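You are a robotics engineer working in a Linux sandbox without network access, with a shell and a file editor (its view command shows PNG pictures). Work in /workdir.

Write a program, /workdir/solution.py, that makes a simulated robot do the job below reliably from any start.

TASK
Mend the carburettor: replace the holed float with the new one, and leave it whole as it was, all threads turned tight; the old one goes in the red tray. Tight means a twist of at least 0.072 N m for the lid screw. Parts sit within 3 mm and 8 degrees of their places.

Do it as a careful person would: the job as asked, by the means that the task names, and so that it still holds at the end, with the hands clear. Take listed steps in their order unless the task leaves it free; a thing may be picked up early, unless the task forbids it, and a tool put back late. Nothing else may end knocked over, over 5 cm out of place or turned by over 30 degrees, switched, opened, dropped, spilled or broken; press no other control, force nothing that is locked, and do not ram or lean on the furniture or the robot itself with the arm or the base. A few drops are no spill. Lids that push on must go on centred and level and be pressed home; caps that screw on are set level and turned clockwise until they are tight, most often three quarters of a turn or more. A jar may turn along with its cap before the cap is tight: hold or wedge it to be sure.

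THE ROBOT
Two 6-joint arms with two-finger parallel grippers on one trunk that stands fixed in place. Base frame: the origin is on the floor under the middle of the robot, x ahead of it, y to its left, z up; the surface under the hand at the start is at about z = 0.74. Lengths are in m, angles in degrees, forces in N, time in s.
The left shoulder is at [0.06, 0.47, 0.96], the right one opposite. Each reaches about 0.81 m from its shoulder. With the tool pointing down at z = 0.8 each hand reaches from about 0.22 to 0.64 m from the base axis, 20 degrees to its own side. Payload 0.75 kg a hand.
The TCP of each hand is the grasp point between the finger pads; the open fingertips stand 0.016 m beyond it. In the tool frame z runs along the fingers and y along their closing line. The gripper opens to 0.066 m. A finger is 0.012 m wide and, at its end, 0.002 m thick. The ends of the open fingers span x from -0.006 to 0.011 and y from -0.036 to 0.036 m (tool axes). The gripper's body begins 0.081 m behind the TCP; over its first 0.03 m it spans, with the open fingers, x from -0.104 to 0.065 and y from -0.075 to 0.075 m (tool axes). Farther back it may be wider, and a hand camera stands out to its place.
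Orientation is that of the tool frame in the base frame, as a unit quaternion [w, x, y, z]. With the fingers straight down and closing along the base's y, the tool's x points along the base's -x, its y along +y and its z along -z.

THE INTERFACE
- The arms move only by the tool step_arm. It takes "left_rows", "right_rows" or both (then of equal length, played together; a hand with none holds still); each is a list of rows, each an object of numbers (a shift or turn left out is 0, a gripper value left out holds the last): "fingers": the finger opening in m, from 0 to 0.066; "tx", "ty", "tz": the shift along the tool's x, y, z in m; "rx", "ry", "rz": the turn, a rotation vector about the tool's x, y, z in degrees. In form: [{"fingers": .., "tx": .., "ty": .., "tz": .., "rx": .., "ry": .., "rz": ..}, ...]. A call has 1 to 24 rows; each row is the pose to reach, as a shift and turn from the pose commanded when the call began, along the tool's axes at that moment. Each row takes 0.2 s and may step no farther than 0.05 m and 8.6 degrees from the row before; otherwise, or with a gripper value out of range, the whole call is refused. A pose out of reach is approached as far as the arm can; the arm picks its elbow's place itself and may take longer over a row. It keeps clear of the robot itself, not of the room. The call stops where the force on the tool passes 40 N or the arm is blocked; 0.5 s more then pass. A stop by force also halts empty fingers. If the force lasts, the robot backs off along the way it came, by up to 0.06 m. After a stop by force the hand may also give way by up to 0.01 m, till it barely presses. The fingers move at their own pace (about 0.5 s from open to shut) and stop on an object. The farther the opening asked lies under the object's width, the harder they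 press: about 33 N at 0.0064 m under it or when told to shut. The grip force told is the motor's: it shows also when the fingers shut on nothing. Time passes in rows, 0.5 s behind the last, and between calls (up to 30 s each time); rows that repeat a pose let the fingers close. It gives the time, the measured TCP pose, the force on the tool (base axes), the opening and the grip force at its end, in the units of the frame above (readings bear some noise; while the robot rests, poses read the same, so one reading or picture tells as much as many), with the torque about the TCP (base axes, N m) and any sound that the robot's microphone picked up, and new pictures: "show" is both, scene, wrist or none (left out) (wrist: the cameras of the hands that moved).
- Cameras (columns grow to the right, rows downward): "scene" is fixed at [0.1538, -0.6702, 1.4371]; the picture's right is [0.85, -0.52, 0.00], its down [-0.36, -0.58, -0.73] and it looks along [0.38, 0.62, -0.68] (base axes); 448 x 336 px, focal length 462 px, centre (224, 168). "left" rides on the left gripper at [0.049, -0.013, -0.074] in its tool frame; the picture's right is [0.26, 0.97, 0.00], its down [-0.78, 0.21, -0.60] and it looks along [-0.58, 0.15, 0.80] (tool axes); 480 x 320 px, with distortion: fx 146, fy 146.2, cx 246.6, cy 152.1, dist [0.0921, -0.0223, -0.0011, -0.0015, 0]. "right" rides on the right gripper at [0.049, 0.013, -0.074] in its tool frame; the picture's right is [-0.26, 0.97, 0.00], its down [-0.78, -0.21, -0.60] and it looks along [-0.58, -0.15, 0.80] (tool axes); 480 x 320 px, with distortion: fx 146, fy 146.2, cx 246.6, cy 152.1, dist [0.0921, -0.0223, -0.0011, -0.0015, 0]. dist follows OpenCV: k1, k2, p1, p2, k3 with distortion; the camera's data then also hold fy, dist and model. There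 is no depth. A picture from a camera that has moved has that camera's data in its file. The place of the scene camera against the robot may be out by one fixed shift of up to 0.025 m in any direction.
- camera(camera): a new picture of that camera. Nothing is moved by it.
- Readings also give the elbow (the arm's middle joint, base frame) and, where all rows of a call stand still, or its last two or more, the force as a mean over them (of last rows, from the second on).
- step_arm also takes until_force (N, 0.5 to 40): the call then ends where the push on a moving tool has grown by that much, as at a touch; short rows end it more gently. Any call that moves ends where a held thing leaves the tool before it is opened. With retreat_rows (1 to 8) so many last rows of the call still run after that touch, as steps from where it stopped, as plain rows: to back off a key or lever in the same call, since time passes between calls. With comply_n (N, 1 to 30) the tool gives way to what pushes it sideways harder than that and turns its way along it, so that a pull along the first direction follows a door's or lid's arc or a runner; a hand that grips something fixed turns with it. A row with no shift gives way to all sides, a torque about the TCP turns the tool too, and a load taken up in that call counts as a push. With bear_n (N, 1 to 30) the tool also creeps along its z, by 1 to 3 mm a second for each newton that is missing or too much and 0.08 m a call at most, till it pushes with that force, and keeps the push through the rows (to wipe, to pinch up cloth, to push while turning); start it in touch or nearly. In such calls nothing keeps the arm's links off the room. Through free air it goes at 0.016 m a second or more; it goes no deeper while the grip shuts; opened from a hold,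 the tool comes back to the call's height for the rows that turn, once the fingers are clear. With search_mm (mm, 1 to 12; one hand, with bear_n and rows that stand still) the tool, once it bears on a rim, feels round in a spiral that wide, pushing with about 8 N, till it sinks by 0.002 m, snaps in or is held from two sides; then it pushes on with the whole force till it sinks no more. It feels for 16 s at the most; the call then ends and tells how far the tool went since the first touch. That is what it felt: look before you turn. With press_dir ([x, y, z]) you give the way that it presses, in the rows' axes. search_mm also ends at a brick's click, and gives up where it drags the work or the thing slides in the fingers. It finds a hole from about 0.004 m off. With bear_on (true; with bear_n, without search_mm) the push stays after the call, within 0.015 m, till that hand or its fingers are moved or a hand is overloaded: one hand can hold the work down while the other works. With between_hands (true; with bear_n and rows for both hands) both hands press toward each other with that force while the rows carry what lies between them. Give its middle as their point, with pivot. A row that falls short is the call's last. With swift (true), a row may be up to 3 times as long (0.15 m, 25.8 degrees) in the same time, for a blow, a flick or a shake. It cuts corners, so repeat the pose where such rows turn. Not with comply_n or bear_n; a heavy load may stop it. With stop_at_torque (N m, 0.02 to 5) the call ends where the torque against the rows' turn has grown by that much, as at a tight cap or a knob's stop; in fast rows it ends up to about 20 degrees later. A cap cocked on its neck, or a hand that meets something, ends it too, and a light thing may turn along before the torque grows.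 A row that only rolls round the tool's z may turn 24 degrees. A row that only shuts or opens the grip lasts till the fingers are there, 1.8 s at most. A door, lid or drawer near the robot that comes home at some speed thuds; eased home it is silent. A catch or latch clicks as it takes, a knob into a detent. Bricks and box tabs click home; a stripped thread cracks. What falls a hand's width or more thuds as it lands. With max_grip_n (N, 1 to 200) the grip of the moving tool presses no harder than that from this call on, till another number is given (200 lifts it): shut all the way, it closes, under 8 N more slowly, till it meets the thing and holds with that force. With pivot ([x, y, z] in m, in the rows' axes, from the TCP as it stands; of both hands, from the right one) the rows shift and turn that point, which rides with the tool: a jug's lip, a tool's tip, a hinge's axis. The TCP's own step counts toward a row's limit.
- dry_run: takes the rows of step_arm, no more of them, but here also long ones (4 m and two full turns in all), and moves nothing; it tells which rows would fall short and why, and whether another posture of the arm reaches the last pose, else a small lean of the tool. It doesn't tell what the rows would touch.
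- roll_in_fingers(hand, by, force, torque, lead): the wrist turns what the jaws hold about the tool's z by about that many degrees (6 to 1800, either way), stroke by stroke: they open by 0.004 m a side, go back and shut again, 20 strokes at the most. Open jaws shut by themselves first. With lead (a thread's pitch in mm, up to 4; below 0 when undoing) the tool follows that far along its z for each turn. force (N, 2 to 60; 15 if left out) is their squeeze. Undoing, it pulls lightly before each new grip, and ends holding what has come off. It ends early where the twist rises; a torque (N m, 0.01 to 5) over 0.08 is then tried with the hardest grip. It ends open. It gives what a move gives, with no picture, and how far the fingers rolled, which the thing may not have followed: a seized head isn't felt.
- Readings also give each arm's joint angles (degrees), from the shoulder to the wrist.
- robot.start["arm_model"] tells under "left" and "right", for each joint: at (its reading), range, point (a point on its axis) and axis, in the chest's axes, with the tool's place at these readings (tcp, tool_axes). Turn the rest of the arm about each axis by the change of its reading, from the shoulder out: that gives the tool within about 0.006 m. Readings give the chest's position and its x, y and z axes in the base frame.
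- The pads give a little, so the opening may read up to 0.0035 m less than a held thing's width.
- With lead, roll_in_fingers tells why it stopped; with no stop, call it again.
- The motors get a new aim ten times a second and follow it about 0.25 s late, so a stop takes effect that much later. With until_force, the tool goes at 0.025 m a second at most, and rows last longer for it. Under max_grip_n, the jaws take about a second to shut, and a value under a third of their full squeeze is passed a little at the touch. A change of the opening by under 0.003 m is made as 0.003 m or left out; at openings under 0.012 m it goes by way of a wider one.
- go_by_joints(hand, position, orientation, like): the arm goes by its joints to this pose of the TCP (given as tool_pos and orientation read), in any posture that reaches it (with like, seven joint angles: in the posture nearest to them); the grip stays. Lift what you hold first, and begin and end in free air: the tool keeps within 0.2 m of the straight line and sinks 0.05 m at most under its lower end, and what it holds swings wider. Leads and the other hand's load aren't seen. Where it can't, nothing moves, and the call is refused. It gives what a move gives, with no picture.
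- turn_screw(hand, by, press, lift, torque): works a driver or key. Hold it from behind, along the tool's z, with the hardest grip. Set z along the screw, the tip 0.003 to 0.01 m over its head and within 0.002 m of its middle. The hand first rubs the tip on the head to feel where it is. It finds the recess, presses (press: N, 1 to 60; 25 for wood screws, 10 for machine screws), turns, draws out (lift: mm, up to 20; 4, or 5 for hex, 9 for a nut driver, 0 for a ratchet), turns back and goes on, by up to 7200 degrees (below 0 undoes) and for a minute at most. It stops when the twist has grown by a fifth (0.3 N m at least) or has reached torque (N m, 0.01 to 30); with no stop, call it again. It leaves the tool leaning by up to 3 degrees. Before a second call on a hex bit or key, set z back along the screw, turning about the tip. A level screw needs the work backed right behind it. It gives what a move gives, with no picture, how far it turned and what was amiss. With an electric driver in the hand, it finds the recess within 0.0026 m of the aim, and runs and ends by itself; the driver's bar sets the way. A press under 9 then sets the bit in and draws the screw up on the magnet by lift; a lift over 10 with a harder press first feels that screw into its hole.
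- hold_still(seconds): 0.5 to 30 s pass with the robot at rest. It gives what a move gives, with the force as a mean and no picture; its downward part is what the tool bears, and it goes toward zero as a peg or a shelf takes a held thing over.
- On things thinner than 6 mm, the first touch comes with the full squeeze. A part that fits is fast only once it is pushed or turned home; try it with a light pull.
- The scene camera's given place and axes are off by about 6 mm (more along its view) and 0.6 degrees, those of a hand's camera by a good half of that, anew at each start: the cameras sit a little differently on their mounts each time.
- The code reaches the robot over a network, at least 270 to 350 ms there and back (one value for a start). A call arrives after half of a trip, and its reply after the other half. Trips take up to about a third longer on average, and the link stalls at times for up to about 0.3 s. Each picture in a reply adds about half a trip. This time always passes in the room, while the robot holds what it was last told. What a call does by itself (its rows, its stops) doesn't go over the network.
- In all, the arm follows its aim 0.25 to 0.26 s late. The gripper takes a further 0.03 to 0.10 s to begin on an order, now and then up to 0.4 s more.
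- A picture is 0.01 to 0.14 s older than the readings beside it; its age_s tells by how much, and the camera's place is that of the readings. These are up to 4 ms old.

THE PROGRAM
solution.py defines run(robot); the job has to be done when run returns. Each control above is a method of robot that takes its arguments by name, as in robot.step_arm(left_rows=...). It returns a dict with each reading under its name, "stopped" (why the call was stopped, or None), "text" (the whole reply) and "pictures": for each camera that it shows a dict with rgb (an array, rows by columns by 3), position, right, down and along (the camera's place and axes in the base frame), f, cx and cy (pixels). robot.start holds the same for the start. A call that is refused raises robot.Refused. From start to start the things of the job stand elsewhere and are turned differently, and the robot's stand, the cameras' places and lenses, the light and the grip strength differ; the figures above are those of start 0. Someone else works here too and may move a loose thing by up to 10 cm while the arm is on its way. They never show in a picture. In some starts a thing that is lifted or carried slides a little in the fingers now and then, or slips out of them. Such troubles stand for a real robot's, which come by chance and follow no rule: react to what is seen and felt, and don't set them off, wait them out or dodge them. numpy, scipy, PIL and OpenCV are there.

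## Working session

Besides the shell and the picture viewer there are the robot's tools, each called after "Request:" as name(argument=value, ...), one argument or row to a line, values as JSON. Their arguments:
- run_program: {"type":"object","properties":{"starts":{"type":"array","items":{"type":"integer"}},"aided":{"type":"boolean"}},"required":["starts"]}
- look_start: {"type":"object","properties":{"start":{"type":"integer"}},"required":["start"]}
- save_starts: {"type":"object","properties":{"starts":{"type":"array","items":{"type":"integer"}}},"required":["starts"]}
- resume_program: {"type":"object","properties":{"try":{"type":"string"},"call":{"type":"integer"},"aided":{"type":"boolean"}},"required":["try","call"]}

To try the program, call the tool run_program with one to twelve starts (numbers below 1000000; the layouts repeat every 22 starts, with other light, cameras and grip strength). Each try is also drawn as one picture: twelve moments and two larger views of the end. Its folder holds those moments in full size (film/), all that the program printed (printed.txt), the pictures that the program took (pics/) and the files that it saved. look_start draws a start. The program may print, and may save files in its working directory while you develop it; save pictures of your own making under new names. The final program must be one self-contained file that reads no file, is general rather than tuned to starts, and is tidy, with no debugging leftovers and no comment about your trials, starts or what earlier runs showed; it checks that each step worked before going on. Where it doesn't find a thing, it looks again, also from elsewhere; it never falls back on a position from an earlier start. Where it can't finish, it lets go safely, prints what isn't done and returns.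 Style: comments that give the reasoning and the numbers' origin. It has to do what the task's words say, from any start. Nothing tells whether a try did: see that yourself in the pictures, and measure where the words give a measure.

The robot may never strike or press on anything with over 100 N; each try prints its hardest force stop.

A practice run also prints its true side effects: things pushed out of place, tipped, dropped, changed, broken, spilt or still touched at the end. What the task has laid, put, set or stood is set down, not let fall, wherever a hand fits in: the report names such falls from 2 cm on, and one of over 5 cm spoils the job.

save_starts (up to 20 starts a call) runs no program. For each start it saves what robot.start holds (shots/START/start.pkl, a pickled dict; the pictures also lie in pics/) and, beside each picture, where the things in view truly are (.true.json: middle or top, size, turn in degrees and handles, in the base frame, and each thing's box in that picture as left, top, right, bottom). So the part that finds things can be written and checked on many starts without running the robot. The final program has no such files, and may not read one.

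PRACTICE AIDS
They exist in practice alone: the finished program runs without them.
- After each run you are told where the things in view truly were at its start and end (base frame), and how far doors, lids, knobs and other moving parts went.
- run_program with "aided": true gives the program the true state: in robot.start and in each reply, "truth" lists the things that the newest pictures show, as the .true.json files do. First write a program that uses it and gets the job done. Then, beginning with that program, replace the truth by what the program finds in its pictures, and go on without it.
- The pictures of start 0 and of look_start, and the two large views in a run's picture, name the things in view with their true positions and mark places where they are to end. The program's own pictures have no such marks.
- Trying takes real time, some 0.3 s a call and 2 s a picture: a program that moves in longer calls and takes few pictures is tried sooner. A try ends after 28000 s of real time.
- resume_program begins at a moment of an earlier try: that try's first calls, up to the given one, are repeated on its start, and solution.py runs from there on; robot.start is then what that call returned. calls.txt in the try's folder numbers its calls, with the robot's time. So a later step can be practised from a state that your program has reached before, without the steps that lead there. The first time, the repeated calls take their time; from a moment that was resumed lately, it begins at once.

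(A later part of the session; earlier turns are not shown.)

```bash
cd /workdir && cat src/f_job.py
```

```text
# -------------------------------------------------------------------- the job

class Job:
    """Takes the carburettor apart and puts it together again, one arm at a time."""

    STEEPEST = 38          # lean of the fingers, in degrees, at which the hand still clears the bench
    STEEPEST_IN_BORE = 24  # and at which they still fit into the chamber beside the float's stem
    STROKE = 88.0          # degrees; further round, the fingers would meet the lid's boss

    def __init__(self, robot):
        self.arms = [Arm(robot, "right"), Arm(robot, "left")]
        self.bench = Bench()
        self.arm = None  # the one that is over the bench
        self.calibrated = []
        self.block_home = None

    # -- arms

    def park(self, arm):
        """Draw an arm back to its own side, well over the bench."""
        point = np.array([0.25, 0.38 * arm.side, BENCH_HEIGHT + 0.26]) - arm.origin + arm.error[6:9]
        arm.travel(hand_pose(point, 0))

    def use(self, arm):
        """Make room for an arm, and calibrate it the first time."""
        if arm is not self.arm:
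            self.park(next(other for other in self.arms if other is not arm))
            self.arm = arm
        if arm not in self.calibrated:
            self.calibrate(arm)
            self.calibrated.append(arm)
        return arm

    def calibrate(self, arm):
        """Find the camera's place on the hand, and then the hand's place by the carburettor."""
        points = [(0, 0)] if self.calibrated else [(0.46, -0.1), (0.46, -0.25), (0.46, 0.05), (0.36, -0.1)]
        nominal, matched = arm.mount, 0.0
        for swing, point in itertools.product((0, 35 * arm.side), points):
            arm.travel(arm.view_of(point, 0.22, swing))
            if matched < 0.6:
                shots = []
                for opening in (OPEN, 0.042, 0.02):
                    arm.set_fingers(opening)
                    shots.append((arm.look(), arm.opening))
                arm.mount, matched = fit_mount(nominal, shots)
            if self.bench.find_carburettor(arm):
                break
        else:
            raise Failure("the carburettor is nowhere to be seen")
        # Views from other sides tell the joints' offsets from one another.
        for height, swing in ((0.17, -50 * arm.side), (0.15, 0), (0.19, 40 * arm.side)):
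            arm.travel(arm.view_of((0, 0), height, swing))
            if not self.bench.look(arm).located and not self.bench.find_carburettor(arm):
                raise Failure("the carburettor cannot be made out from close by")

    def survey(self):
        bench, (right, left) = self.bench, self.arms
        self.use(right)
        left.origin = right.origin - right.error[6:9]
        for point in bench.VIEWS[1:4]:
            right.travel(right.view_of(point, 0.2))
            picture = bench.look(right)
            for thing in (bench.tray, bench.new_float, bench.block):
                bench.spot(right, picture, thing)
        for thing in (bench.tray, bench.new_float, bench.block):
            if thing.pose is None:
                bench.find(right, thing)

    def persist(self, step, *arguments):
        """Do a step, and after a mishap free the hand and begin it again."""
        for _ in range(5):
            try:
                return step(*arguments)
            except Mishap as mishap:
                trouble = mishap
                print(f"Trying again: {mishap}.")
                self.free_hand()
        raise Failure(str(trouble))

    def free_hand(self):
        """Set down whatever the hand holds, and raise it."""
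        arm = self.arm
        if arm.held:
            self.set_aside(arm, [arm])
        else:
            arm.move(arm.within_reach(shift(z=0.02) @ arm.tool()), pace=0.006)

    # -- carrying

    def hand_yaw(self, arm, thing, T):
        """How the hand is turned at a thing's pose: leaning outward then reaches farthest."""
        bearing = arm.bearing(T[:3, 3])
        if thing is self.bench.lid:
            return wrap(yaw_of(T) + arm.bearing((0, 0)))
        if thing is self.bench.block:
            # The jaws span it only crosswise, but turn it square from 20 degrees off.
            off = wrap(yaw_of(T) - bearing, 180)
            play = 0 if arm.distance(T[:3, 3]) < UPRIGHT_REACH else 20
            return bearing + off - np.clip(off, -play, play)
        return bearing

    def lean_for(self, arm, thing, T, yaw=None):
        """The least lean at which an arm can lift a thing straight up from a pose, and some to spare."""
        yaw = self.hand_yaw(arm, thing, T) if yaw is None else yaw
        point = thing.grip_point(T) + (0, 0, 0.045)
        for lean in range(0, self.STEEPEST + 1, 2):
            if arm.posture(hand_pose(point, yaw, lean, thing.pad)) is not None:
                return lean + 2 * (lean > 0)
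        return np.inf

    def grip(self, arm, thing, T):
        """Shut the fingers on a thing that stands at a pose, and note how it sits in them."""
        arm.set_fingers(0)
        if abs(arm.opening - thing.width) > 0.0025:
            arm.set_fingers(thing.opening)
            raise Mishap(f"the fingers missed the {thing.name}")
        self.take_hold(arm, thing, T)

    def take_hold(self, arm, thing, T):
        # The pads centre the thing and bring its axis into their plane.
        tool = arm.tool()
        point = apply(inverse(tool), thing.grip_point(T)) * (1, 0, 1)
        lean = np.degrees(np.arctan2(-tool[2, 0], -tool[2, 2]))
        yaw = yaw_of(T) - yaw_of(tool @ DOWN)
        if thing is self.bench.block:
            yaw = 180 * round(yaw / 180)
        thing.hold = shift(*point) @ DOWN @ turn("y", lean) @ turn("z", yaw) @ shift(z=-thing.grip_height)
        thing.pose, thing.seated, arm.held = None, False, thing

    def release(self, arm):
        """Open the fingers and lift them off; returns the thing."""
        thing, arm.held = arm.held, None
        T = arm.tool() @ thing.hold
        thing.yaw = yaw_of(T)
        thing.pose = shift(*T[:3, 3]) @ turn("z", thing.yaw)
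        arm.set_fingers(min(thing.opening, thing.width + 0.014))
        arm.move(arm.within_reach(shift(z=0.025) @ arm.tool(), thing.pad), pace=0.005)
        return thing

    def pick(self, arm, thing, lean):
        bench, planned = self.bench, thing.pose

        def target(height):
            point = thing.grip_point(thing.pose) + (0, 0, height)
            return hand_pose(point, self.hand_yaw(arm, thing, thing.pose), lean, thing.pad)

        def check():
            picture = bench.look(arm)
            if thing.seated or thing is bench.old_float:
                return
            if not bench.spot(arm, picture, thing):
                bench.find(arm, thing)
                raise Mishap(f"the {thing.name} was not where it had been")
            if np.linalg.norm((thing.pose - planned)[:3, 3]) > 0.02:
                raise Mishap(f"the {thing.name} has been moved")

        self.use(arm)
        arm.travel(arm.within_reach(target(0.075), thing.pad), fingers=thing.opening)
        check()
        arm.move(target(0.028), pace=0.01)
        check()
        arm.settle(target(0.022), 1.2 * MM, 2.5 * MM)
        arm.move(target(0), pace=0.004)
        arm.settle(target(0), 1.5 * MM, 1.2 * MM, tries=4)
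        lifted = target(0.045)
        self.grip(arm, thing, thing.pose)
        arm.move(lifted, pace=0.005)

    def holding_at(self, arm, T, yaw=None):
        """The tool's pose that brings the held thing to T, or turned about T's axis so that the hand has `yaw`."""
        tool = T @ inverse(arm.held.hold)
        if yaw is not None:
            tool = T @ turn("z", yaw - yaw_of(tool @ DOWN)) @ inverse(arm.held.hold)
        return tool

    def lower(self, arm, target, beyond):
        """Bring the held thing down until it rests; returns how far above the target that is."""
        for _ in range(3):  # the joints' friction alone can feel like a touch
            before = arm.tool()[2, 3]
            arm.move(shift(z=-beyond) @ target, pace=0.002, until_force=5)
            height = arm.tool()[2, 3] - target[2, 3]
            if height < 1.5 * MM or before - arm.tool()[2, 3] < 0.5 * MM:
                break
        return height

    def set_down(self, arm, T, yaw):
        target = self.holding_at(arm, T, yaw)
        arm.move(arm.within_reach(shift(z=0.012) @ target, arm.held.pad), pace=0.01)
        self.lower(arm, arm.within_reach(target, arm.held.pad), 0.008)
        return self.release(arm)

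    def set_aside(self, arm, arms):
        """Stand the held thing on a free spot that the given arms can reach."""
        bench, thing, spot = self.bench, arm.held, None
        for point in bench.VIEWS:
            last, spot = spot, bench.free_spot(thing, arms)
            if spot is None:
                arm.travel(arm.view_of(point, 0.2))
            elif last is not None and np.linalg.norm((spot - last)[:3, 3]) < 0.03:
                break  # it is still free when seen from above it
            else:
                above = self.holding_at(arm, shift(z=0.115) @ spot, arm.bearing(spot[:3, 3]))
                arm.travel(arm.within_reach(above))
            bench.look(arm)
        if spot is None:
            raise Failure(f"there is no room to set the {thing.name} down")
        self.set_down(arm, spot, arm.bearing(spot[:3, 3]))

    def put_in_tray(self, arm):
        bench, tray = self.bench, self.bench.tray
        for _ in range(3):
            planned = tray.pose
            yaw = arm.bearing(planned[:3, 3])
            arm.travel(arm.within_reach(self.holding_at(arm, shift(z=0.09) @ planned, yaw)))
            if not bench.spot(arm, bench.look(arm), tray):
                bench.find(arm, tray)
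            if np.linalg.norm((tray.pose - planned)[:3, 3]) < 0.02:
                break
        floor = tray.pose @ shift(z=TRAY_FLOOR * MM)
        if arm.posture(self.holding_at(arm, floor, yaw)) is None:
            floor = shift(*-0.02 * unit(arm.offset(floor[:3, 3]))) @ floor  # 8 mm are still left to the wall
        if arm.posture(self.holding_at(arm, floor, yaw)) is None:
            raise Mishap("the tray is out of this hand's reach")
        self.set_down(arm, floor, yaw)

    def fit_in(self, arm, seat, depth, yaw):
        """Lower the held thing straight into the chamber, which it enters by `depth`."""
        bench, thing = self.bench, arm.held

        def target(height):
            return arm.within_reach(self.holding_at(arm, shift(z=height) @ seat, yaw), thing.pad)

        arm.travel(target(depth + 0.025))
        bench.fit_hold(arm, bench.look(arm))
        for _ in range(4):
            arm.move(target(depth + 0.008), pace=0.006)
            picture = bench.look(arm)
            bench.fit_hold(arm, picture)
            arm.settle(target(depth + 0.005), 0.7 * MM, 1.5 * MM, tries=15)
            if picture.located and self.lower(arm, target(0), 0.005) < 2.5 * MM:
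                self.release(arm)
                thing.pose, thing.seated = seat, True
                return
        raise Mishap(f"the {thing.name} will not go in")

    def carry(self, thing, goal, put):
        """Bring a thing to the pose goal() and put(arm) it there; by way of the bench if no arm reaches both."""
        for _ in range(3):
            if thing.pose is None:
                self.bench.find(self.arm, thing)
            leans = {arm: (self.lean_for(arm, thing, thing.pose), self.lean_for(arm, thing, goal()))
                     for arm in self.arms}
            arm = min(self.arms, key=lambda a: max(leans[a]) + 5 * (a is not self.arm))
            in_bore = thing.seated or np.linalg.norm(goal()[:2, 3]) < MM
            if max(leans[arm]) <= (self.STEEPEST_IN_BORE if in_bore else self.STEEPEST):
                self.pick(arm, thing, max(leans[arm]))
                return put(arm)
            self.move_aside(thing, [min(self.arms, key=lambda a: leans[a][1])])
        raise Failure(f"neither arm can bring the {thing.name} to its place")

    def move_aside(self, thing, takers):
        """Move a thing to a free spot within easy reach of the arms that will need it."""
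        if thing.pose is None:
            self.bench.find(self.arm, thing)
        leans = {arm: self.lean_for(arm, thing, thing.pose) for arm in self.arms}
        arm = min(self.arms, key=lambda a: leans[a] + 5 * (a is not self.arm))
        arms = [a for a in self.arms if a is arm or a in takers]
        spot, lean = self.bench.free_spot(thing, arms), leans[arm]
        if spot is not None:
            lean = max(lean, self.lean_for(arm, thing, spot, arm.bearing(spot[:3, 3])))
        if np.isinf(lean):
            raise Failure(f"the {thing.name} is out of reach")
        self.pick(arm, thing, lean)
        self.set_aside(arm, arms)

    # -- screws

    def at_head(self, arm, screw, hole, height, yaw, lean=0.0):
        """The fingers round a screw's head that stands `height` over a hole."""
        point = screw.grip_point(shift(z=height) @ hole)
        target = arm.within_reach(hand_pose(point, yaw, lean, screw.pad), screw.pad)
        # Leaning lowers a corner of the open fingertips, 7 mm from their middle.
        return shift(z=0.007 * np.sin(np.radians(tilt_of(target @ DOWN)))) @ target

    def inspect(self, arm, screw):
        """Look at a screw in the lid from close above, and measure how far its head stands out."""
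        bench = self.bench
        for yaw in (-90, -60, -120):
            target = self.at_head(arm, screw, bench.lid_hole(screw), screw.lift + 0.014, yaw * arm.side)
            if np.linalg.norm(arm.miss(target)[3:5]) > 0.012:
                arm.travel(shift(z=0.015) @ target, fingers=screw.opening)
                bench.look(arm)
            else:
                arm.set_fingers(screw.opening)
            arm.move(target, pace=0.006)
            picture = bench.look(arm)
            lift = bench.head_lift(arm, picture, screw, bench.lid_hole(screw))
            if picture.located and lift is not None:
                screw.lift = float(np.clip(lift, 0, Screw.TRAVEL))
                return lift
        raise Failure(f"the {screw.name} cannot be seen in the lid")

    def regrip(self, arm, screw, sense):
        """Bring the open fingers round a screw's head, ready for a stroke."""
        yaw = -90 * arm.side - sense * self.STROKE / 2
        hole = self.bench.lid_hole(screw)
        # Only 2.8 mm of the head are straight-sided, so near the lid the height has to be exact.
        target = self.at_head(arm, screw, hole, 0.55 * screw.lift, yaw)
        arm.swivel(screw.pad, hole[:3, 3], yaw - yaw_of(arm.tool() @ DOWN), screw.opening)
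        if arm.miss(target)[5] > 0.006:
            arm.settle(shift(z=0.008) @ target, 1.2 * MM, 4 * MM)
            arm.move(shift(z=0.001) @ target, pace=0.003)
        arm.settle(target, 1.1 * MM, 0.4 * MM + 0.2 * screw.lift)

    def wind(self, arm, screw, sense, strokes, pace=20.0):
        """Turn a screw by strokes of the wrist: anticlockwise for sense 1, clockwise for -1."""
        for _ in range(strokes):
            self.regrip(arm, screw, sense)
            arm.swivel(screw.pad, self.bench.lid_hole(screw)[:3, 3], sense * self.STROKE, 0, pace)
            screw.lift = float(np.clip(screw.lift + sense * Screw.PITCH * self.STROKE / 360, 0, Screw.TRAVEL))

    def draw_out(self, arm, screw):
        """Pull lightly on a screw while turning it; returns whether it came."""
        hole = self.bench.lid_hole(screw)
        self.regrip(arm, screw, 1)
        arm.swivel(screw.pad, hole[:3, 3], self.STROKE - 25, 0)
        low, point = arm.tool(), apply(arm.tool(), screw.pad)
        self.take_hold(arm, screw, hole @ shift(z=Screw.TRAVEL))
        screw.seated, arm.held = True, None
        # The arm is soft, about 1 N a millimetre, so a thread that still holds just keeps it down.
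        arm.move(shift(*point) @ shift(z=0.008) @ turn("z", 20) @ shift(*-point) @ low, pace=0.003)
        gripped = arm.opening > screw.width / 2
        if gripped and arm.tool()[2, 3] - low[2, 3] > 0.004:
            screw.seated, arm.held = False, screw
            arm.move(arm.within_reach(shift(z=0.012) @ arm.tool(), screw.pad), pace=0.004)
            return True
        if gripped:
            arm.move(shift(z=(low - arm.tool())[2, 3]) @ arm.tool(), pace=0.003)
        return False

    def plant(self, arm, screw, hole, refresh):
        """Stand the held screw in hole(). The play is about a millimetre, so it may take several pecks."""
        bench = self.bench
        yaw = -90 * arm.side

        def target(height):
            T = shift(*hole(screw)[:3, 3]) @ shift(z=height + SHANK * MM)
            return arm.within_reach(self.holding_at(arm, T, yaw), apply(screw.hold, (0, 0, -SHANK * MM)))

        def depth():
            return (hole(screw)[:3, 3] - apply(arm.tool() @ screw.hold, (0, 0, -SHANK * MM)))[2]

        for _ in range(3):
            planned = hole(screw)
            arm.travel(target(0.045))
            refresh(bench.look(arm))
            if np.linalg.norm((hole(screw) - planned)[:3, 3]) < 0.02:
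                break
        for _ in range(12):
            arm.move(target(0.007), pace=0.008)
            picture = bench.look(arm)
            refresh(picture)
            bench.fit_hold(arm, picture)
            arm.settle(target(0.003), 0.5 * MM, 1 * MM, tries=15)
            arm.move(target(-0.005), pace=0.002)
            if depth() > 0.002:
                arm.move(target(-0.009), pace=0.002)
                if depth() > 0.0045:
                    self.release(arm).pose = None
                    return
            arm.move(shift(z=0.008) @ arm.tool(), pace=0.004)
        raise Failure(f"the {screw.name} will not go into its hole")

    def see_block(self, picture):
        if not self.bench.spot(self.arm, picture, self.bench.block):
            self.bench.find(self.arm, self.bench.block)

    def take_out(self, screw):
        """Unscrew a screw and stand it in the block."""
        arm = self.use(screw.arm)
        lift, strokes = self.inspect(arm, screw), 0
        while not (strokes >= 18 and self.draw_out(arm, screw)):
            if strokes > 60:
                raise Failure(f"the {screw.name} will not come undone")
            if lift < 0.7 * MM:  # a tight screw gives way only slowly to fingers
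                self.wind(arm, screw, 1, 3, pace=4.0)
            count = 15 if strokes == 0 else 2
            self.wind(arm, screw, 1, count)
            strokes += count + 3 * (lift < 0.7 * MM)
            lift = self.inspect(arm, screw)
        self.plant(arm, screw, self.bench.block_hole, self.see_block)
        screw.parked = True

    def put_back(self, screw):
        """Take a screw from the block and stand it in its hole in the lid."""
        bench, arm = self.bench, self.use(screw.arm)
        yaw = -90 * arm.side
        for height in (0.05, 0.05, 0.05, 0.018):
            planned = bench.block_hole(screw)
            target = self.at_head(arm, screw, planned, height, yaw)
            if np.linalg.norm(arm.miss(target)[3:5]) > 0.02:
                arm.travel(target, fingers=screw.opening)
            elif height < 0.05:
                arm.move(target, screw.opening, pace=0.008)
            else:
                continue
            self.see_block(bench.look(arm))
        hole = bench.block_hole(screw)
        arm.settle(self.at_head(arm, screw, hole, 0.01, yaw), 1 * MM, 2.5 * MM)
        arm.move(self.at_head(arm, screw, hole, 0.003, yaw), pace=0.003)
        arm.settle(self.at_head(arm, screw, hole, 0.002, yaw), 1 * MM, 0.7 * MM, tries=15)
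        self.grip(arm, screw, hole @ shift(z=BLOCK_LIFT * MM))
        screw.parked = False
        arm.move(shift(z=0.02) @ arm.tool(), pace=0.003)
        self.plant(arm, screw, bench.lid_hole, lambda picture: None)
        screw.seated, screw.lift = True, Screw.TRAVEL

    def tighten(self, screw):
        """Run a screw down until its head is on the lid, and then turn it tight."""
        arm = self.use(screw.arm)
        for _ in range(6):
            lift = self.inspect(arm, screw)
            if lift < 0.8 * MM:
                break
            self.wind(arm, screw, -1, 10)
        else:
            raise Failure(f"the {screw.name} does not go down its thread")
        self.wind(arm, screw, -1, 8)
        grip = arm.grip
        self.wind(arm, screw, -1, int(np.clip(6 + 2.5 * (33 - grip), 6, 40)), pace=4.0)
        self.inspect(arm, screw)

    # -- steps

    def choose_arms(self):
        """Give each screw to an arm that reaches it upright, and bring the block within their reach."""
        bench = self.bench
        for screw in bench.screws:
            point = bench.lid_hole(screw)[:3, 3]
            screw.arm = min(self.arms, key=lambda arm: max(arm.distance(point), 0.6))
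        arms = [screw.arm for screw in bench.screws]
        if max(arm.distance(bench.block.pose[:3, 3]) for arm in arms) > UPRIGHT_REACH + 0.015:
            self.block_home = bench.block.pose if self.block_home is None else self.block_home
            self.move_aside(bench.block, arms)

    def remove_lid(self):
        self.move_aside(self.bench.lid, [])

    def remove_old_float(self):
        bench = self.bench
        self.carry(bench.old_float, lambda: bench.tray.pose, self.put_in_tray)

    def fit_new_float(self):
        seat, depth = shift(z=CHAMBER_FLOOR * MM), (RIM - CHAMBER_FLOOR) * MM
        self.carry(self.bench.new_float, lambda: seat, lambda arm: self.fit_in(arm, seat, depth, arm.bearing((0, 0))))

    def replace_lid(self):
        self.carry(self.bench.lid, lambda: SEAT, lambda arm: self.fit_in(arm, SEAT, SPIGOT * MM, None))

    def return_block(self):
        block, home = self.bench.block, self.block_home

        def put(arm):
            yaw = self.hand_yaw(arm, block, home)
            arm.travel(arm.within_reach(self.holding_at(arm, shift(z=0.06) @ home, yaw)))
            self.set_down(arm, home, yaw)

        if home is not None:
            self.carry(block, lambda: home, put)

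    def steps(self):
        right, left = self.bench.screws
        return [
            ("find the carburettor and the parts", self.survey),
            ("bring the screw block within reach", self.choose_arms),
            ("take the right screw out", self.take_out, right),
            ("take the left screw out", self.take_out, left),
            ("lift the lid off", self.remove_lid),
            ("put the holed float in the red tray", self.remove_old_float),
            ("put the new float in the chamber", self.fit_new_float),
            ("put the lid back on", self.replace_lid),
            ("put the left screw back", self.put_back, left),
            ("put the right screw back", self.put_back, right),
            ("tighten the right screw", self.tighten, right),
            ("tighten the left screw", self.tighten, left),
            ("put the screw block back", self.return_block),
        ]


def run(robot):
    job = Job(robot)
    steps = job.steps()
    try:
        while steps:
            job.persist(*steps[0][1:])
            steps.pop(0)
        print("The carburettor is mended.")
    except (Failure, robot.Refused) as trouble:
        print(f"Giving up: {trouble}. Not done: " + "; ".join(step[0] for step in steps) + ".")
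    try:
        job.free_hand()
        job.park(job.arm)
    except (Failure, robot.Refused) as trouble:
        print(f"The hand could not be drawn back: {trouble}.")
```

```bash
cd /workdir && cat exp/harness.py tools/mk.py tools/core.py; ls runs/040_start0 | head -30
```

```text
# ======================= development harness (not part of the final program)
import pickle, io, base64, zlib, functools, traceback
np.set_printoptions(precision=1, suppress=True, linewidth=220)
class H: truth=[]; n=0; time=0; origin=None; pics=0; job=None; depth=0
class Counted:
    def __init__(s,robot): s.__dict__['r']=robot
    def __getattr__(s,k):
        v=getattr(s.r,k)
        if k in('start','Refused'): return v
        def f(**a):
            H.n+=1; r=v(**a); H.time=r.get('time',H.time); H.reply=r
            if r.get('truth') and k=='camera': H.truth=r['truth']
            if k!='camera' and (r.get('sound') or (r.get('stopped') and 'until_force' not in a)): say('!!',r.get('sound'),r.get('stopped'))
            return r
        return f
def say(*a): print(f'{H.n:4d} {H.time:6.0f} '+' '*H.depth,*a)
def mm(T): return (T[:3,3]*1000).round(1)
def show(T): return f"{mm(T)} yaw {yaw_of(T@DOWN):.0f} lean {tilt_of(T@DOWN):.1f}"
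TN={'lid':'float chamber lid','holed float':'holed float','new float':'new float','screw block':'screw block','red tray':'red tray','left screw':'lid screw','right screw':'lid screw'}
MID={'lid':17,'holed float':26,'new float':26,'screw block':6,'red tray':11,'left screw':-2.7,'right screw':-2.7}
def vs(thing,T):
    if T is None: return 'None'
    c=apply(T,(0,0,MID[thing.name]*MM))*1000
    s=f'{thing.name} est {c} y{yaw_of(T):.0f} t{tilt_of(T):.0f}'
    ts=[t for t in H.truth if t['name']==TN[thing.name] and 'centre' in t]
    if ts and H.origin is not None:
        t=min(ts,key=lambda t:np.linalg.norm((np.array(t['centre'])-H.origin)*1000-c))
        s+=f" ERR {c-(np.array(t['centre'])-H.origin)*1000} true y{t['yaw']:.0f} t{t['tilt']}"
    return s
def after(cls,name,f):
    g=getattr(cls,name)
    @functools.wraps(g)
    def w(*a,**k):
        r=g(*a,**k); f(r,*a,**k); return r
    setattr(cls,name,w)
def traced(cls,name):
    g=getattr(cls,name)
    @functools.wraps(g)
    def w(s,*a,**k):
        say('>',name,*[getattr(x,'name',getattr(x,'hand',x if isinstance(x,(int,float)) else '')) for x in a]); H.depth+=1
        try: return g(s,*a,**k)
        finally: H.depth-=1
    setattr(cls,name,w)
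_look=Arm.look
def look(arm):
    p=_look(arm); p.before=arm.tool(); p.n=H.n
    cv2.imwrite(f'p{H.n:04d}.png',p.rgb[:,:,::-1].astype(np.uint8))
    if H.origin is None:
        for t in H.truth:
            if t['name']=='float chamber lid' and 'centre' in t: H.origin=np.r_[t['centre'][:2],.74]
    return p
Arm.look=look
def dumps(obj):
    class P(pickle.Pickler):
        def persistent_id(s,o):
            if isinstance(o,Counted): return 'robot'
            if isinstance(o,type) and globals().get(o.__name__) is o: return o.__name__
    b=io.BytesIO(); P(b).dump(obj); return zlib.compress(b.getvalue())
def loads(b,robot=None):
    class U(pickle.Unpickler):
        def persistent_load(s,i): return robot if i=='robot' else globals()[i]
    return U(io.BytesIO(zlib.decompress(b))).load()
def on_locate(f,b,arm,p,reaches): p.fit=f
after(Bench,'locate',on_locate)
def on_look(p,b,arm):
    say('look',arm.hand[0],show(arm.tool()),f'{p.fit.matched}/{p.fit.seen}',p.located,'corr',(arm.tool()-p.before)[:3,3]*1000,round(angle_of(inverse(p.before)@arm.tool()),1))
    open(f'p{H.n:04d}.st','wb').write(dumps((b,arm,{k:v for k,v in p.__dict__.items() if k not in('rgb','names','fit')},H.truth,H.origin)))
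after(Bench,'look',on_look)
after(Bench,'find_carburettor',lambda r,b,arm:say('carb',r,arm.hand,(arm.origin-arm.error[6:9])*1000,arm.error[:6]))
after(Bench,'spot',lambda r,b,arm,p,t:say('spot',r,vs(t,t.pose) if r else t.name))
after(Bench,'fit_hold',lambda r,b,arm,p:say('hold',r,apply(arm.held.hold,(0,0,arm.held.grip_height))*1000,vs(arm.held,arm.tool()@arm.held.hold)))
after(Bench,'head_lift',lambda r,b,arm,p,s,h:say('lift',None if r is None else round(r*1000,1),'expected',round(s.lift*1000,1),vs(s,h@shift(z=r or 0))))
after(Bench,'free_spot',lambda r,b,t,a:say('free',None if r is None else mm(r)))
after(Job,'lower',lambda r,j,arm,T,b:say('lowered',round(r*1000,1),'miss',arm.miss(T)[3:]*1000))
after(Job,'grip',lambda r,j,arm,t,T:say('grip',arm.opening,arm.grip,show(arm.tool()),apply(t.hold,(0,0,t.grip_height))*1000))
after(Job,'draw_out',lambda r,j,arm,s:say('draw',r,arm.opening,show(arm.tool())))
_fm=fit_mount
def fit_mount(n,s):
    r=_fm(n,s); say('mount',(r[0]-n)[:3,3]*1000,round(r[1],2)); return r
for n in 'use park calibrate pick set_down set_aside put_in_tray fit_in move_aside plant wind release free_hand'.split():
    if n!='use': traced(Job,n)
traced(Bench,'find')
_settle=Arm.settle
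def settle(arm,T,*a,**k):
    n=H.n; r=_settle(arm,T,*a,**k)
    if not r: say('unsettled',H.n-n,arm.miss(T)[3:]*1000,np.degrees(arm.miss(T)[:3]))
    return r
Arm.settle=settle
_move=Arm.move
def move(arm,T,fingers=None,pace=.025,**k):
    before=arm.tool(); r=_move(arm,T,fingers,pace,**k)
    if arm.held is not None and isinstance(arm.held,Screw) and pace==.002:
        tip=lambda T:apply(T@arm.held.hold,(0,0,-.01))*1000
        say('peck from',tip(before)-tip(T),'to',tip(arm.tool())-tip(T))
    return r
Arm.move=move
CP=None; STOP=99
_run=run
def run(robot):
    robot=Counted(robot)
    if CP: job,k0,H.n,H.origin=loads(base64.b64decode(CP),robot)
    else: job,k0=Job(robot),0
    H.job=job
    try:
        for k,step in enumerate(job.steps()):
            if k<k0: continue
            if k>=STOP: return
            open(f'cp{k:02d}_{H.n}.st','wb').write(dumps((job,k,H.n,H.origin)))
            say('=====',k,step[0]); job.persist(*step[1:])
        say('DONE')
    except (Failure,robot.Refused) as e:
        say('FAILED',repr(e)); print(traceback.format_exc()[-900:])
    job.free_hand(); job.park(job.arm)
import sys,glob,base64
s=''.join(open(f).read() for f in sorted(glob.glob('/workdir/src/*.py')))
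a=sys.argv[1:]
if a!=['final']:
    s+=open('/workdir/exp/harness.py').read()
    for x in a:
        if x.endswith('.st'): s+=f"CP={base64.b64encode(open(x,'rb').read())!r}\n"
        elif '=' in x: s+=x+'\n'
        else: s+=open(f'/workdir/exp/{x}.py').read()
open('/workdir/solution.py','w').write(s); compile(s,'s','exec')
import glob,pickle,sys,os
for f in sorted(glob.glob('/workdir/src/*.py')):
    exec(compile(open(f).read(),f,'exec'),globals())
np.set_printoptions(precision=3, suppress=True, linewidth=170)
def load(f): return pickle.load(open(f,'rb'))
def draw(pic,solids,count,sc=4,crop=None,reach=2,gamma=.8):
    im=cv2.resize((255*(pic.rgb[:,:,::-1]/255)**gamma).astype(np.uint8),None,fx=sc,fy=sc,interpolation=cv2.INTER_CUBIC)
    for s,T in solids:
        pr,sh,n=silhouette(pic,s,T,1.5)
        for p in pic.project(apply(T,on_solid(s,pr,sh))): 
            q=np.clip((p+.5)*sc,-9,9999).astype(int); cv2.circle(im,tuple(q),0 if not s.outline else 1,(255,255,255) if not s.outline else (0,0,255),-1)
    if count:
        o,pr,sh,m,n,ok=outline_points(pic,solids,count,reach)
        for p in m[ok]: cv2.circle(im,tuple(((p+.5)*sc).astype(int)),1,(0,255,0),-1)
    if crop: im=im[crop[1]*sc:crop[3]*sc,crop[0]*sc:crop[2]*sc]
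    return im
def grid(ims,cols):
    h=max(i.shape[0] for i in ims);w=max(i.shape[1] for i in ims)
    ims=[np.pad(i,((0,h-i.shape[0]),(0,w-i.shape[1]),(0,0))) for i in ims]
    while len(ims)%cols: ims.append(np.zeros_like(ims[0]))
    return np.vstack([np.hstack(ims[i:i+cols]) for i in range(0,len(ims),cols)])
def picof(f):
    d=load(f); p=Picture.__new__(Picture); p.rgb=d['rgb'].astype(np.float32); p.focal,p.centre,p.dist=d['lens']; p.size=np.array(p.rgb.shape[1::-1]); p.read=d['read']
    d['fingers']=[(s,inverse(d['mount'])@shift(y=side*d['opening']/2)) for side,ss in FINGERS.items() for s in ss]
    d['cam']=d['tool']@d['mount']
    return p,d
calls.txt
cp00_0.st
cp01_23.st
cp02_23.st
cp03_280.st
cp04_423.st
cp05_441.st
cp06_463.st
cp07_484.st
cp08_509.st
cp09_564.st
cp10_596.st
cp11_757.st
film
film.png
p0004.png
p0006.png
p0008.png
p0009.png
p0011.png
p0011.st
p0014.png
p0014.st
p0017.png
p0017.st
p0019.png
p0019.st
p0021.png
p0021.st
p0023.png
```

```bash
cd /workdir && cut -c1-200 runs/040_start0/printed.txt | grep -v "^ *[0-9]* *[0-9]*  *look" | head -230
```

```text
   0      0  ===== 0 find the carburettor and the parts
   0      0  > park left
   1      4  > calibrate right
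   8     12   mount [ 0.9  3.4 -0. ] 0.85
   9     12   carb True right [ 432.3 -126.9  740.4] [-0.2 -0.3 -0.3  5.1 -1.9 -2. ]
  19     30  spot True red tray est [ 48.4 148.6   9.6] y-81 t0 ERR [ 2.4  3.6 -1.4] true y99 t0
  19     30  spot False new float
  19     30  spot True screw block est [  60.6 -118.2    4.5] y70 t0 ERR [-0.4 -1.2 -1.5] true y-110 t0
  21     34  spot True red tray est [ 48.1 144.6  10.6] y-80 t0 ERR [ 2.1 -0.4 -0.4] true y99 t0
  21     34  spot False new float
  21     34  spot True screw block est [  61.9 -118.1    5.8] y70 t0 ERR [ 0.9 -1.1 -0.2] true y-110 t0
  23     38  spot True red tray est [ 49.5 143.   11.1] y-80 t0 ERR [ 3.5 -2.   0.1] true y99 t0
  23     38  spot True new float est [-100.3   46.8   25.8] y40 t0 ERR [-0.3  0.8 -0.2] true y-22 t0
  23     38  spot True screw block est [  59.9 -117.     5.5] y70 t0 ERR [-1.1 -0.  -0.5] true y-110 t0
  23     38  ===== 1 bring the screw block within reach
  23     38  ===== 2 take the right screw out
  28     46  lift None expected 0.0 right screw est [  0.  -31.   66.3] y0 t0 ERR [0.  0.  0.3] true y-90 t0
  31     50  lift -0.6 expected 0.0 right screw est [  0.  -31.   65.7] y0 t0 ERR [ 0.   0.  -0.3] true y-90 t0
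  31     50  > wind right right screw 1 3
  50     81   unsettled 10 [1.  0.7 0.9] [ 0.3  0.2 -0.2]
  62    106  > wind right right screw 1 15
  73    121   unsettled 10 [-0.4 -0.9 -1. ] [ 0.1 -0.1 -0.1]
  83    135   !! None stopped in row 2 (right hand): the arm was blocked (hand on something outside); the commanded pose is now the measured one
  85    138   unsettled 10 [ 0.2 14.8  0.8] [-0.6  0.4 -1.1]
  97    155   unsettled 10 [  0.9 -13.8   1.1] [0.7 0.2 1.1]
 106    169   !! None stopped in row 2 (right hand): the arm was blocked (hand on something outside); the commanded pose is now the measured one
 109    173   unsettled 10 [ 0.5 14.2  1.6] [-0.7  0.4 -1.3]
 119    192   !! None stopped in row 2 (right hand): the arm was blocked (hand on something outside); the commanded pose is now the measured one
 121    195   unsettled 10 [  0.4 -14.3  -0.4] [ 0.5 -0.3  1.4]
 128    206   !! None stopped in row 2 (right hand): the arm was blocked (hand on something outside); the commanded pose is now the measured one
 133    212   unsettled 10 [  0.9 -14.6   0. ] [ 0.6 -0.1  1.3]
 134    213   !! None stopped in row 1 (right hand): the force on the tool passed its limit at 40 N (the readings are from after the stop); the commanded pose is now the measured one
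 142    224   !! None stopped in row 2 (right hand): the arm was blocked (hand on something outside); the commanded pose is now the measured one
 145    227   unsettled 10 [  0.9 -13.9   0.7] [ 0.6 -0.4  0.9]
 151    242   !! None stopped in row 2 (right hand): the arm was blocked (hand on something outside); the commanded pose is now the measured one
 157    249   unsettled 10 [  0.3 -13.    1.5] [ 0.6 -0.1  0.8]
 169    267   unsettled 10 [-2.  -1.7 -1.7] [ 0.1 -0.4  0.1]
 181    285   unsettled 10 [-1.5 -2.2 -1.7] [-0.2 -0.4  0.3]
 193    302   unsettled 10 [-0.6 -2.  -1.7] [ 0.4 -0.2  0.1]
 214    339  lift None expected 3.1 right screw est [  0.  -31.   66.3] y0 t0 ERR [ 0.   0.  -3.7] true y-157 t0
 217    343  lift 2.0 expected 3.1 right screw est [  0.  -31.   68.3] y0 t0 ERR [ 0.   0.  -1.7] true y-157 t0
 224    356  draw False 0.0077 [ -2.6 -28.2  87.9] yaw 129 lean 1.2
 224    356  > wind right right screw 1 2
 240    381  lift 2.7 expected 2.4 right screw est [  0. -31.  69.] y0 t0 ERR [ 0.  0. -1.] true y99 t0
 246    393  draw False 0.0077 [ -2.  -28.9  87.7] yaw 128 lean 1.6
 246    393  > wind right right screw 1 2
 255    409  lift 4.6 expected 3.1 right screw est [  0.  -31.   70.9] y0 t0 ERR [0.  0.  0.9] true y-11 t0
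 265    426  draw True 0.0077 [  0.6 -27.5 110.6] yaw 129 lean 0.3
 265    426  > plant right right screw  
 269    433   spot True screw block est [  61.4 -118.6    8. ] y69 t0 ERR [ 0.4 -1.6  2. ] true y-110 t0
 271    436   spot True screw block est [  61.5 -118.8    7.8] y70 t0 ERR [ 0.5 -1.8  1.8] true y-110 t0
 271    436   hold True [ 1.9 -0.1 11.5] right screw est [  53.8 -136.5   26.2] y-19 t0 ERR [ 0.8 -1.5  1.2] true y33 t1
 277    446   peck from [ 0.1 -0.5  8.4] to [ 0.7 -0.3  0.1]
 278    448   peck from [ 0.7 -0.3  4.1] to [ 0.2 -0.2  0.4]
 278    448   > release right
 280    451  ===== 3 take the left screw out
 286    461  lift None expected 0.0 left screw est [ 0.  31.  66.3] y0 t0 ERR [ 0.  -0.   0.3] true y-90 t0
 289    465  lift -0.7 expected 0.0 left screw est [ 0.  31.  65.6] y0 t0 ERR [ 0.  -0.  -0.4] true y-90 t0
 289    465  > wind right left screw 1 3
 310    498   unsettled 10 [0.8 0.5 0.6] [-0.2  0.1  0.1]
 316    516  > wind right left screw 1 15
 371    619  lift 4.1 expected 3.1 left screw est [ 0.  31.  70.4] y0 t0 ERR [ 0.  -0.   0.4] true y-30 t0
 381    636  draw False 0.0077 [-2.5 33.8 88.8] yaw 128 lean 1.2
 381    636  > wind right left screw 1 2
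 396    659  lift 4.6 expected 3.8 left screw est [ 0.  31.  70.9] y0 t0 ERR [ 0.  -0.   0.9] true y-130 t0
 412    684  draw True 0.008 [ -1.5  34.  110.1] yaw 129 lean 0.8
 412    684  > plant right left screw  
 416    691   spot True screw block est [  61.2 -118.     8.2] y70 t0 ERR [ 0.2 -1.   2.2] true y-109 t0
 418    694   spot True screw block est [  61.2 -118.4    7.8] y70 t0 ERR [ 0.2 -1.4  1.8] true y-109 t0
 418    694   hold True [ 3.4 -0.  12.2] left screw est [  67.5 -102.    28.6] y-19 t0 ERR [ 0.5 -2.   1.6] true y-85 t0
 420    698   peck from [-0.  -0.5  8.8] to [-0.4 -0.7 -0.4]
 421    700   peck from [-0.4 -0.7  3.6] to [ 1.3 -0.3  1.4]
 421    700   > release right
 423    704  ===== 4 lift the lid off
 423    704  > move_aside lid 
 423    704   free [ -35. -130.    4.]
 423    704   > pick right lid 0
 431    719    grip 0.0227 33.2 [ 1.3  1.3 90. ] yaw 41 lean 0.2 [1.8 0.  9. ]
 432    722   > set_aside right 
 432    722    free [ -35. -130.    4.]
 436    728    free [ -35. -125.    4.]
 436    728    > set_down right  31.173906071547012
 439    737     lowered 1.9 miss [-2.3 -0.1  1.9]
 439    737     > release right
 441    741  ===== 5 put the holed float in the red tray
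 441    741  > pick right holed float 16
 453    760   grip 0.0102 32.5 [-0.   0.5 80.7] yaw 41 lean 16.4 [ 3.3  0.  10.2]
 454    763  > put_in_tray right
 458    770   spot True red tray est [ 47.1 145.1   8.4] y-81 t0 ERR [ 1.1  0.1 -2.6] true y99 t0
 458    770   > set_down right  47.94623530500314
 461    778    lowered 8.3 miss [ 5.1 -0.3  7.1]
 461    778    > release right
 463    781  ===== 6 put the new float in the chamber
 463    781  > pick right new float 0
 467    788   spot True new float est [-100.2   46.1   24.4] y38 t0 ERR [-0.2  0.1 -1.6] true y-22 t0
 469    792   spot True new float est [-100.3   45.9   25.9] y39 t0 ERR [-0.3 -0.1 -0.1] true y-22 t0
 472    798   grip 0.0102 32.9 [-99.2  46.4  46.8] yaw 53 lean 0.2 [1.1 0.  6.9]
 473    801  > fit_in right  0.034 41.159590083491295
 477    807   hold True [1.8 0.  7. ] new float est [ -0.4  -1.  114.1] y26 t0 ERR [-0.4 -0.   0.1] true y-34 t0
 479    810   hold True [2.1 0.  6.8] new float est [-0.9  0.  96. ] y27 t0 ERR [-0.9  0.   0. ] true y-34 t1
 482    818   lowered -0.4 miss [-1.  -0.  -0.4]
 482    818   > release right
 484    822  ===== 7 put the lid back on
 484    822  > pick right lid 0
 488    830   spot True lid est [ -36.9 -125.8   20.2] y-9 t0 ERR [ 0.1 -0.8 -0.8] true y-99 t0
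 490    833   spot True lid est [ -36.5 -126.    20.2] y-9 t0 ERR [ 0.5 -1.  -0.8] true y-99 t0
 494    840   grip 0.0227 32.4 [ -35.4 -125.6   30.4] yaw 32 lean 0.2 [ 1.1  0.  10.2]
 495    843  > fit_in right  0.004 
 499    850   hold False [ 1.1  0.  10.2] lid est [  0.3   1.  110.7] y0 t0 ERR [ 1.3  1.  -2.3] true y-95 t0
 501    853   hold True [ 3.2  0.1 10.6] lid est [-1.7 -0.9 91.1] y-1 t0 ERR [-0.7  0.1 -2.9] true y-95 t0
 507    863   lowered 2.2 miss [ 0.8 -0.3  2.2]
 507    863   > release right
 509    867  ===== 8 put the left screw back
 513    874  spot True screw block est [  61.2 -117.7    8.2] y70 t0 ERR [ 0.2 -0.7  2.2] true y-110 t0
 515    877  spot True screw block est [  61.4 -117.9    7.7] y70 t0 ERR [ 0.4 -0.9  1.7] true y-110 t0
 526    892  grip 0.0077 33.0 [ 67.4 -98.9  32.9] yaw 90 lean 0.4 [ 2.   0.  12.8]
 527    895  > plant right left screw  
 533    905   hold True [ 3.1 -0.  13.5] left screw est [-0.  30.3 82.6] y70 t0 ERR [-0.  -0.7  0.6] true y-85 t1
 539    914   peck from [-0.1  0.3  7.8] to [0.8 0.6 6.5]
 542    917   hold True [ 3.   0.  13.8] left screw est [ 0.5 31.3 81.5] y71 t0 ERR [ 0.5 -0.7 -0.5] true y-85 t1
 545    922   peck from [-0.1 -0.5  8. ] to [-0.4 -0.1  6.3]
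 548    926   hold False [ 3.   0.  13.8] left screw est [-0.4 30.4 82.7] y70 t0 ERR [ 0.6 -0.6 -0.3] true y-85 t2
 561    943   peck from [-0.4 -0.5  7.8] to [ 1.  -0.8  1.5]
 562    945   peck from [ 1.  -0.8  5.5] to [ 0.4 -0.6  3.1]
 562    945   > release right
 564    949  ===== 9 put the right screw back
 568    957  spot True screw block est [  61.7 -118.1    7.7] y69 t0 ERR [ 0.7 -1.1  1.7] true y-110 t0
 570    960  spot True screw block est [  60.5 -118.5    7.1] y70 t0 ERR [-0.5 -1.5  1.1] true y-110 t0
 576    969  grip 0.0074 33.0 [  54.7 -131.6   32.7] yaw 90 lean 0.2 [ 3.8  0.  13.2]
 577    972  > plant right right screw  
 583    982   hold True [ 3.6  0.1 13.8] right screw est [ -0.5 -31.8  80.3] y70 t0 ERR [-0.5 -0.8  0.3] true y32 t0
 593    995   peck from [0.2 0.5 7.7] to [-0.4  0.6 -0.2]
 594    997   peck from [-0.4  0.6  3.8] to [-0.2  0.5  3.7]
 594    997   > release right
 596   1001  ===== 10 tighten the right screw
 599   1004  lift 4.7 expected 3.8 right screw est [  0. -31.  71.] y0 t0 ERR [0. 0. 1.] true y30 t0
 599   1004  > wind right right screw -1 10
 628   1065  lift 2.2 expected 2.1 right screw est [  0.  -31.   68.5] y0 t0 ERR [ 0.   0.  -0.5] true y-127 t0
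 628   1065  > wind right right screw -1 10
 676   1149  lift 0.1 expected 0.5 right screw est [  0.  -31.   66.4] y0 t0 ERR [ 0.   0.  -0.6] true y79 t0
 676   1149  > wind right right screw -1 8
 711   1203   unsettled 10 [-0.7 -0.  -0.6] [ 0.1  0.  -0.3]
 725   1229  > wind right right screw -1 6
 757   1304  lift -0.7 expected 0.0 right screw est [  0.  -31.   65.6] y0 t0 ERR [ 0.   0.  -0.4] true y26 t0
 757   1304  ===== 11 tighten the left screw
 763   1313  lift 3.9 expected 3.8 left screw est [ 0.  31.  70.2] y0 t0 ERR [ 0.  -0.   0.2] true y-87 t0
 763   1313  > wind right left screw -1 10
 800   1383  lift 2.5 expected 2.1 left screw est [ 0.  31.  68.8] y0 t0 ERR [ 0.  -0.  -0.2] true y121 t0
 800   1383  > wind right left screw -1 10
 837   1453  lift 1.5 expected 0.8 left screw est [ 0.  31.  67.8] y0 t0 ERR [ 0.  -0.   0.8] true y-36 t0
 837   1453  > wind right left screw -1 10
 886   1537  lift 6.3 expected 0.0 left screw est [ 0.  31.  72.6] y0 t0 ERR [ 0.  -0.   6.6] true y-98 t0
 886   1537  > wind right left screw -1 10
 895   1552   !! None stopped in row 6 (right hand): the held thing left the tool; the commanded pose is now the measured one
 907   1574   !! None stopped in row 6 (right hand): the held thing left the tool; the commanded pose is now the measured one
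 945   1635  lift None expected 2.1 left screw est [ 0.  31.  66.3] y0 t0 ERR [ 0.  -0.   0.3] true y-126 t0
 948   1639  lift 1.2 expected 2.1 left screw est [ 0.  31.  67.5] y0 t0 ERR [ 0.  -0.   1.5] true y-126 t0
 948   1639  > wind right left screw -1 10
 980   1704  lift 1.5 expected 0.0 left screw est [ 0.  31.  67.8] y0 t0 ERR [ 0.  -0.   1.8] true y-127 t0
 980   1704  > wind right left screw -1 10
1001   1736   unsettled 10 [ 0.9 -1.4 -0.9] [ 0.2 -0.1  0.2]
1024   1782  FAILED Failure('the left screw does not go down its thread')
Traceback (most recent call last):
  File "solution.py", line 1640, in run
    say('=====',k,step[0]); job.persist(*step[1:])
                            ~~~~~~~~~~~^^^^^^^^^^^
  File "solution.py", line 1098, in persist
    return step(*arguments)
  File "solution.py", line 1452, in tighten
    raise Failure(f"the {screw.name} does not go down its thread")
<run_path>.Failure: the left screw does not go down its thread

1024   1782  > free_hand
1025   1784   !! None stopped in row 6 (right hand): the held thing left the tool; the commanded pose is now the measured one
1025   1784  > park right
```

View /workdir/runs/040_start0/film.png

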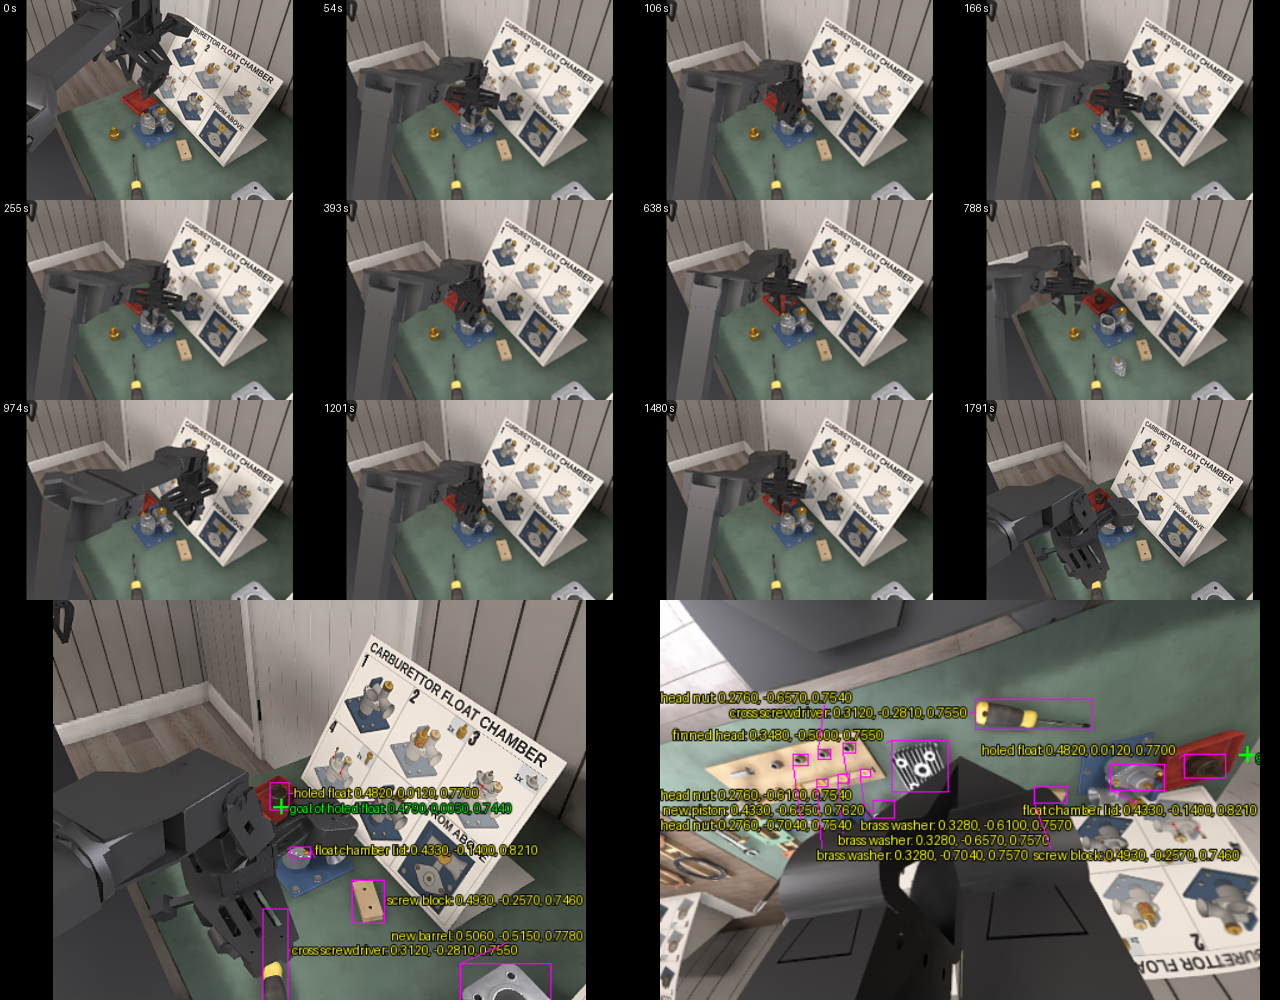

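```bash
cd /workdir && sed -n 60,100p runs/040_start0/calls.txt | cut -c1-420; grep -n "look" runs/040_start0/printed.txt | sed -n 1,20p | cut -c1-200
```

```text
60 99.2 s step_arm
61 100.4 s step_arm
62 106.3 s step_arm
63 108.7 s step_arm
64 110.0 s step_arm
65 111.2 s step_arm
66 112.4 s step_arm
67 113.6 s step_arm
68 114.8 s step_arm
69 116.0 s step_arm
70 117.3 s step_arm
71 118.4 s step_arm
72 119.7 s step_arm
73 120.9 s step_arm
74 123.3 s step_arm
75 125.7 s step_arm
76 126.9 s step_arm
77 128.1 s step_arm
78 129.3 s step_arm
79 130.5 s step_arm
80 131.7 s step_arm
81 133.0 s step_arm
82 134.2 s step_arm
83 135.4 s step_arm
84 136.6 s step_arm
85 137.8 s step_arm
86 140.2 s step_arm
87 142.6 s step_arm
88 143.8 s step_arm
89 145.0 s step_arm
90 146.2 s step_arm
91 147.4 s step_arm
92 148.6 s step_arm
93 149.8 s step_arm
94 151.1 s step_arm
95 152.9 s step_arm
96 154.1 s step_arm
97 155.3 s step_arm
98 157.8 s step_arm
99 160.2 s step_arm
100 161.4 s step_arm
6:  11     16   look r [ -6.   -4.8 164.3] yaw 93 lean 0.6 142/144 True corr [-1.3 -0.4 -1.2] 0.5
7:  14     22   look r [ -6.4  -5.9 148.7] yaw 42 lean 0.2 134/140 True corr [ 0.1  0.2 -0.3] 0.2
8:  17     27   look r [ -6.   -6.  190.5] yaw 2 lean 0.4 125/134 True corr [ 0.2 -0.   0.1] 0.2
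9:  19     30  look r [-54.1  41.5 203.1] yaw 50 lean 17.0 150/161 True corr [0.6 0.8 1. ] 0.3
13:  21     34  look r [  29.8 -148.9  198.9] yaw 25 lean 0.6 103/108 True corr [-2.  -0.6 -0.4] 0.3
17:  23     38  look r [-128.4   -0.6  199. ] yaw 53 lean 0.9 75/81 True corr [0.  0.3 0. ] 0.1
23:  26     43  look r [  2.1 -26.4 114.5] yaw 90 lean 0.4 105/109 True corr [ 0.   1.  -0.1] 0.2
24:  28     46  look r [ -0.4 -28.9  98.3] yaw 90 lean 0.4 96/97 True corr [ 0.1  0.1 -0.1] 0.1
26:  31     50  look r [  4.1 -27.5  99.8] yaw 60 lean 0.4 128/128 True corr [ 0.   0.1 -0.3] 0.1
49: 214    339  look r [  0.5 -26.6 105.1] yaw 90 lean 0.3 101/101 True corr [-0.3  0.5 -0. ] 0.1
51: 217    343  look r [  2.8 -27.5 105. ] yaw 60 lean 0.3 123/123 True corr [-0.2  0.3 -0.3] 0.1
55: 240    381  look r [ -0.1 -27.1 104.1] yaw 90 lean 0.4 100/101 True corr [-0.1  0.3 -0. ] 0.1
59: 255    409  look r [  2.  -27.9 108.2] yaw 90 lean 0.5 106/109 True corr [-0.1  0.4  0. ] 0.1
63: 269    433   look r [  57.  -128.5   84.5] yaw 90 lean 0.3 0/0 False corr [0. 0. 0.] 0.0
65: 271    436   look r [  53.8 -134.6   44.1] yaw 90 lean 0.1 0/0 False corr [0. 0. 0.] 0.0
72: 284    459  look r [  0.5  34.8 114.9] yaw 90 lean 0.1 173/176 True corr [ 0.1  0.1 -0.1] 0.2
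73: 286    461  look r [-0.1 34.3 98.3] yaw 90 lean 0.5 170/175 True corr [0.2 0.4 0.5] 0.2
75: 289    465  look r [-2.1 31.9 94.6] yaw 61 lean 0.8 154/170 True corr [-0.2 -0.   0.3] 0.1
80: 371    619  look r [  1.2  35.4 105.8] yaw 90 lean 0.2 171/175 True corr [0.2 0.1 0.4] 0.2
84: 396    659  look r [ -0.4  33.2 107.8] yaw 90 lean 0.3 170/177 True corr [0.  0.1 0.5] 0.1
```

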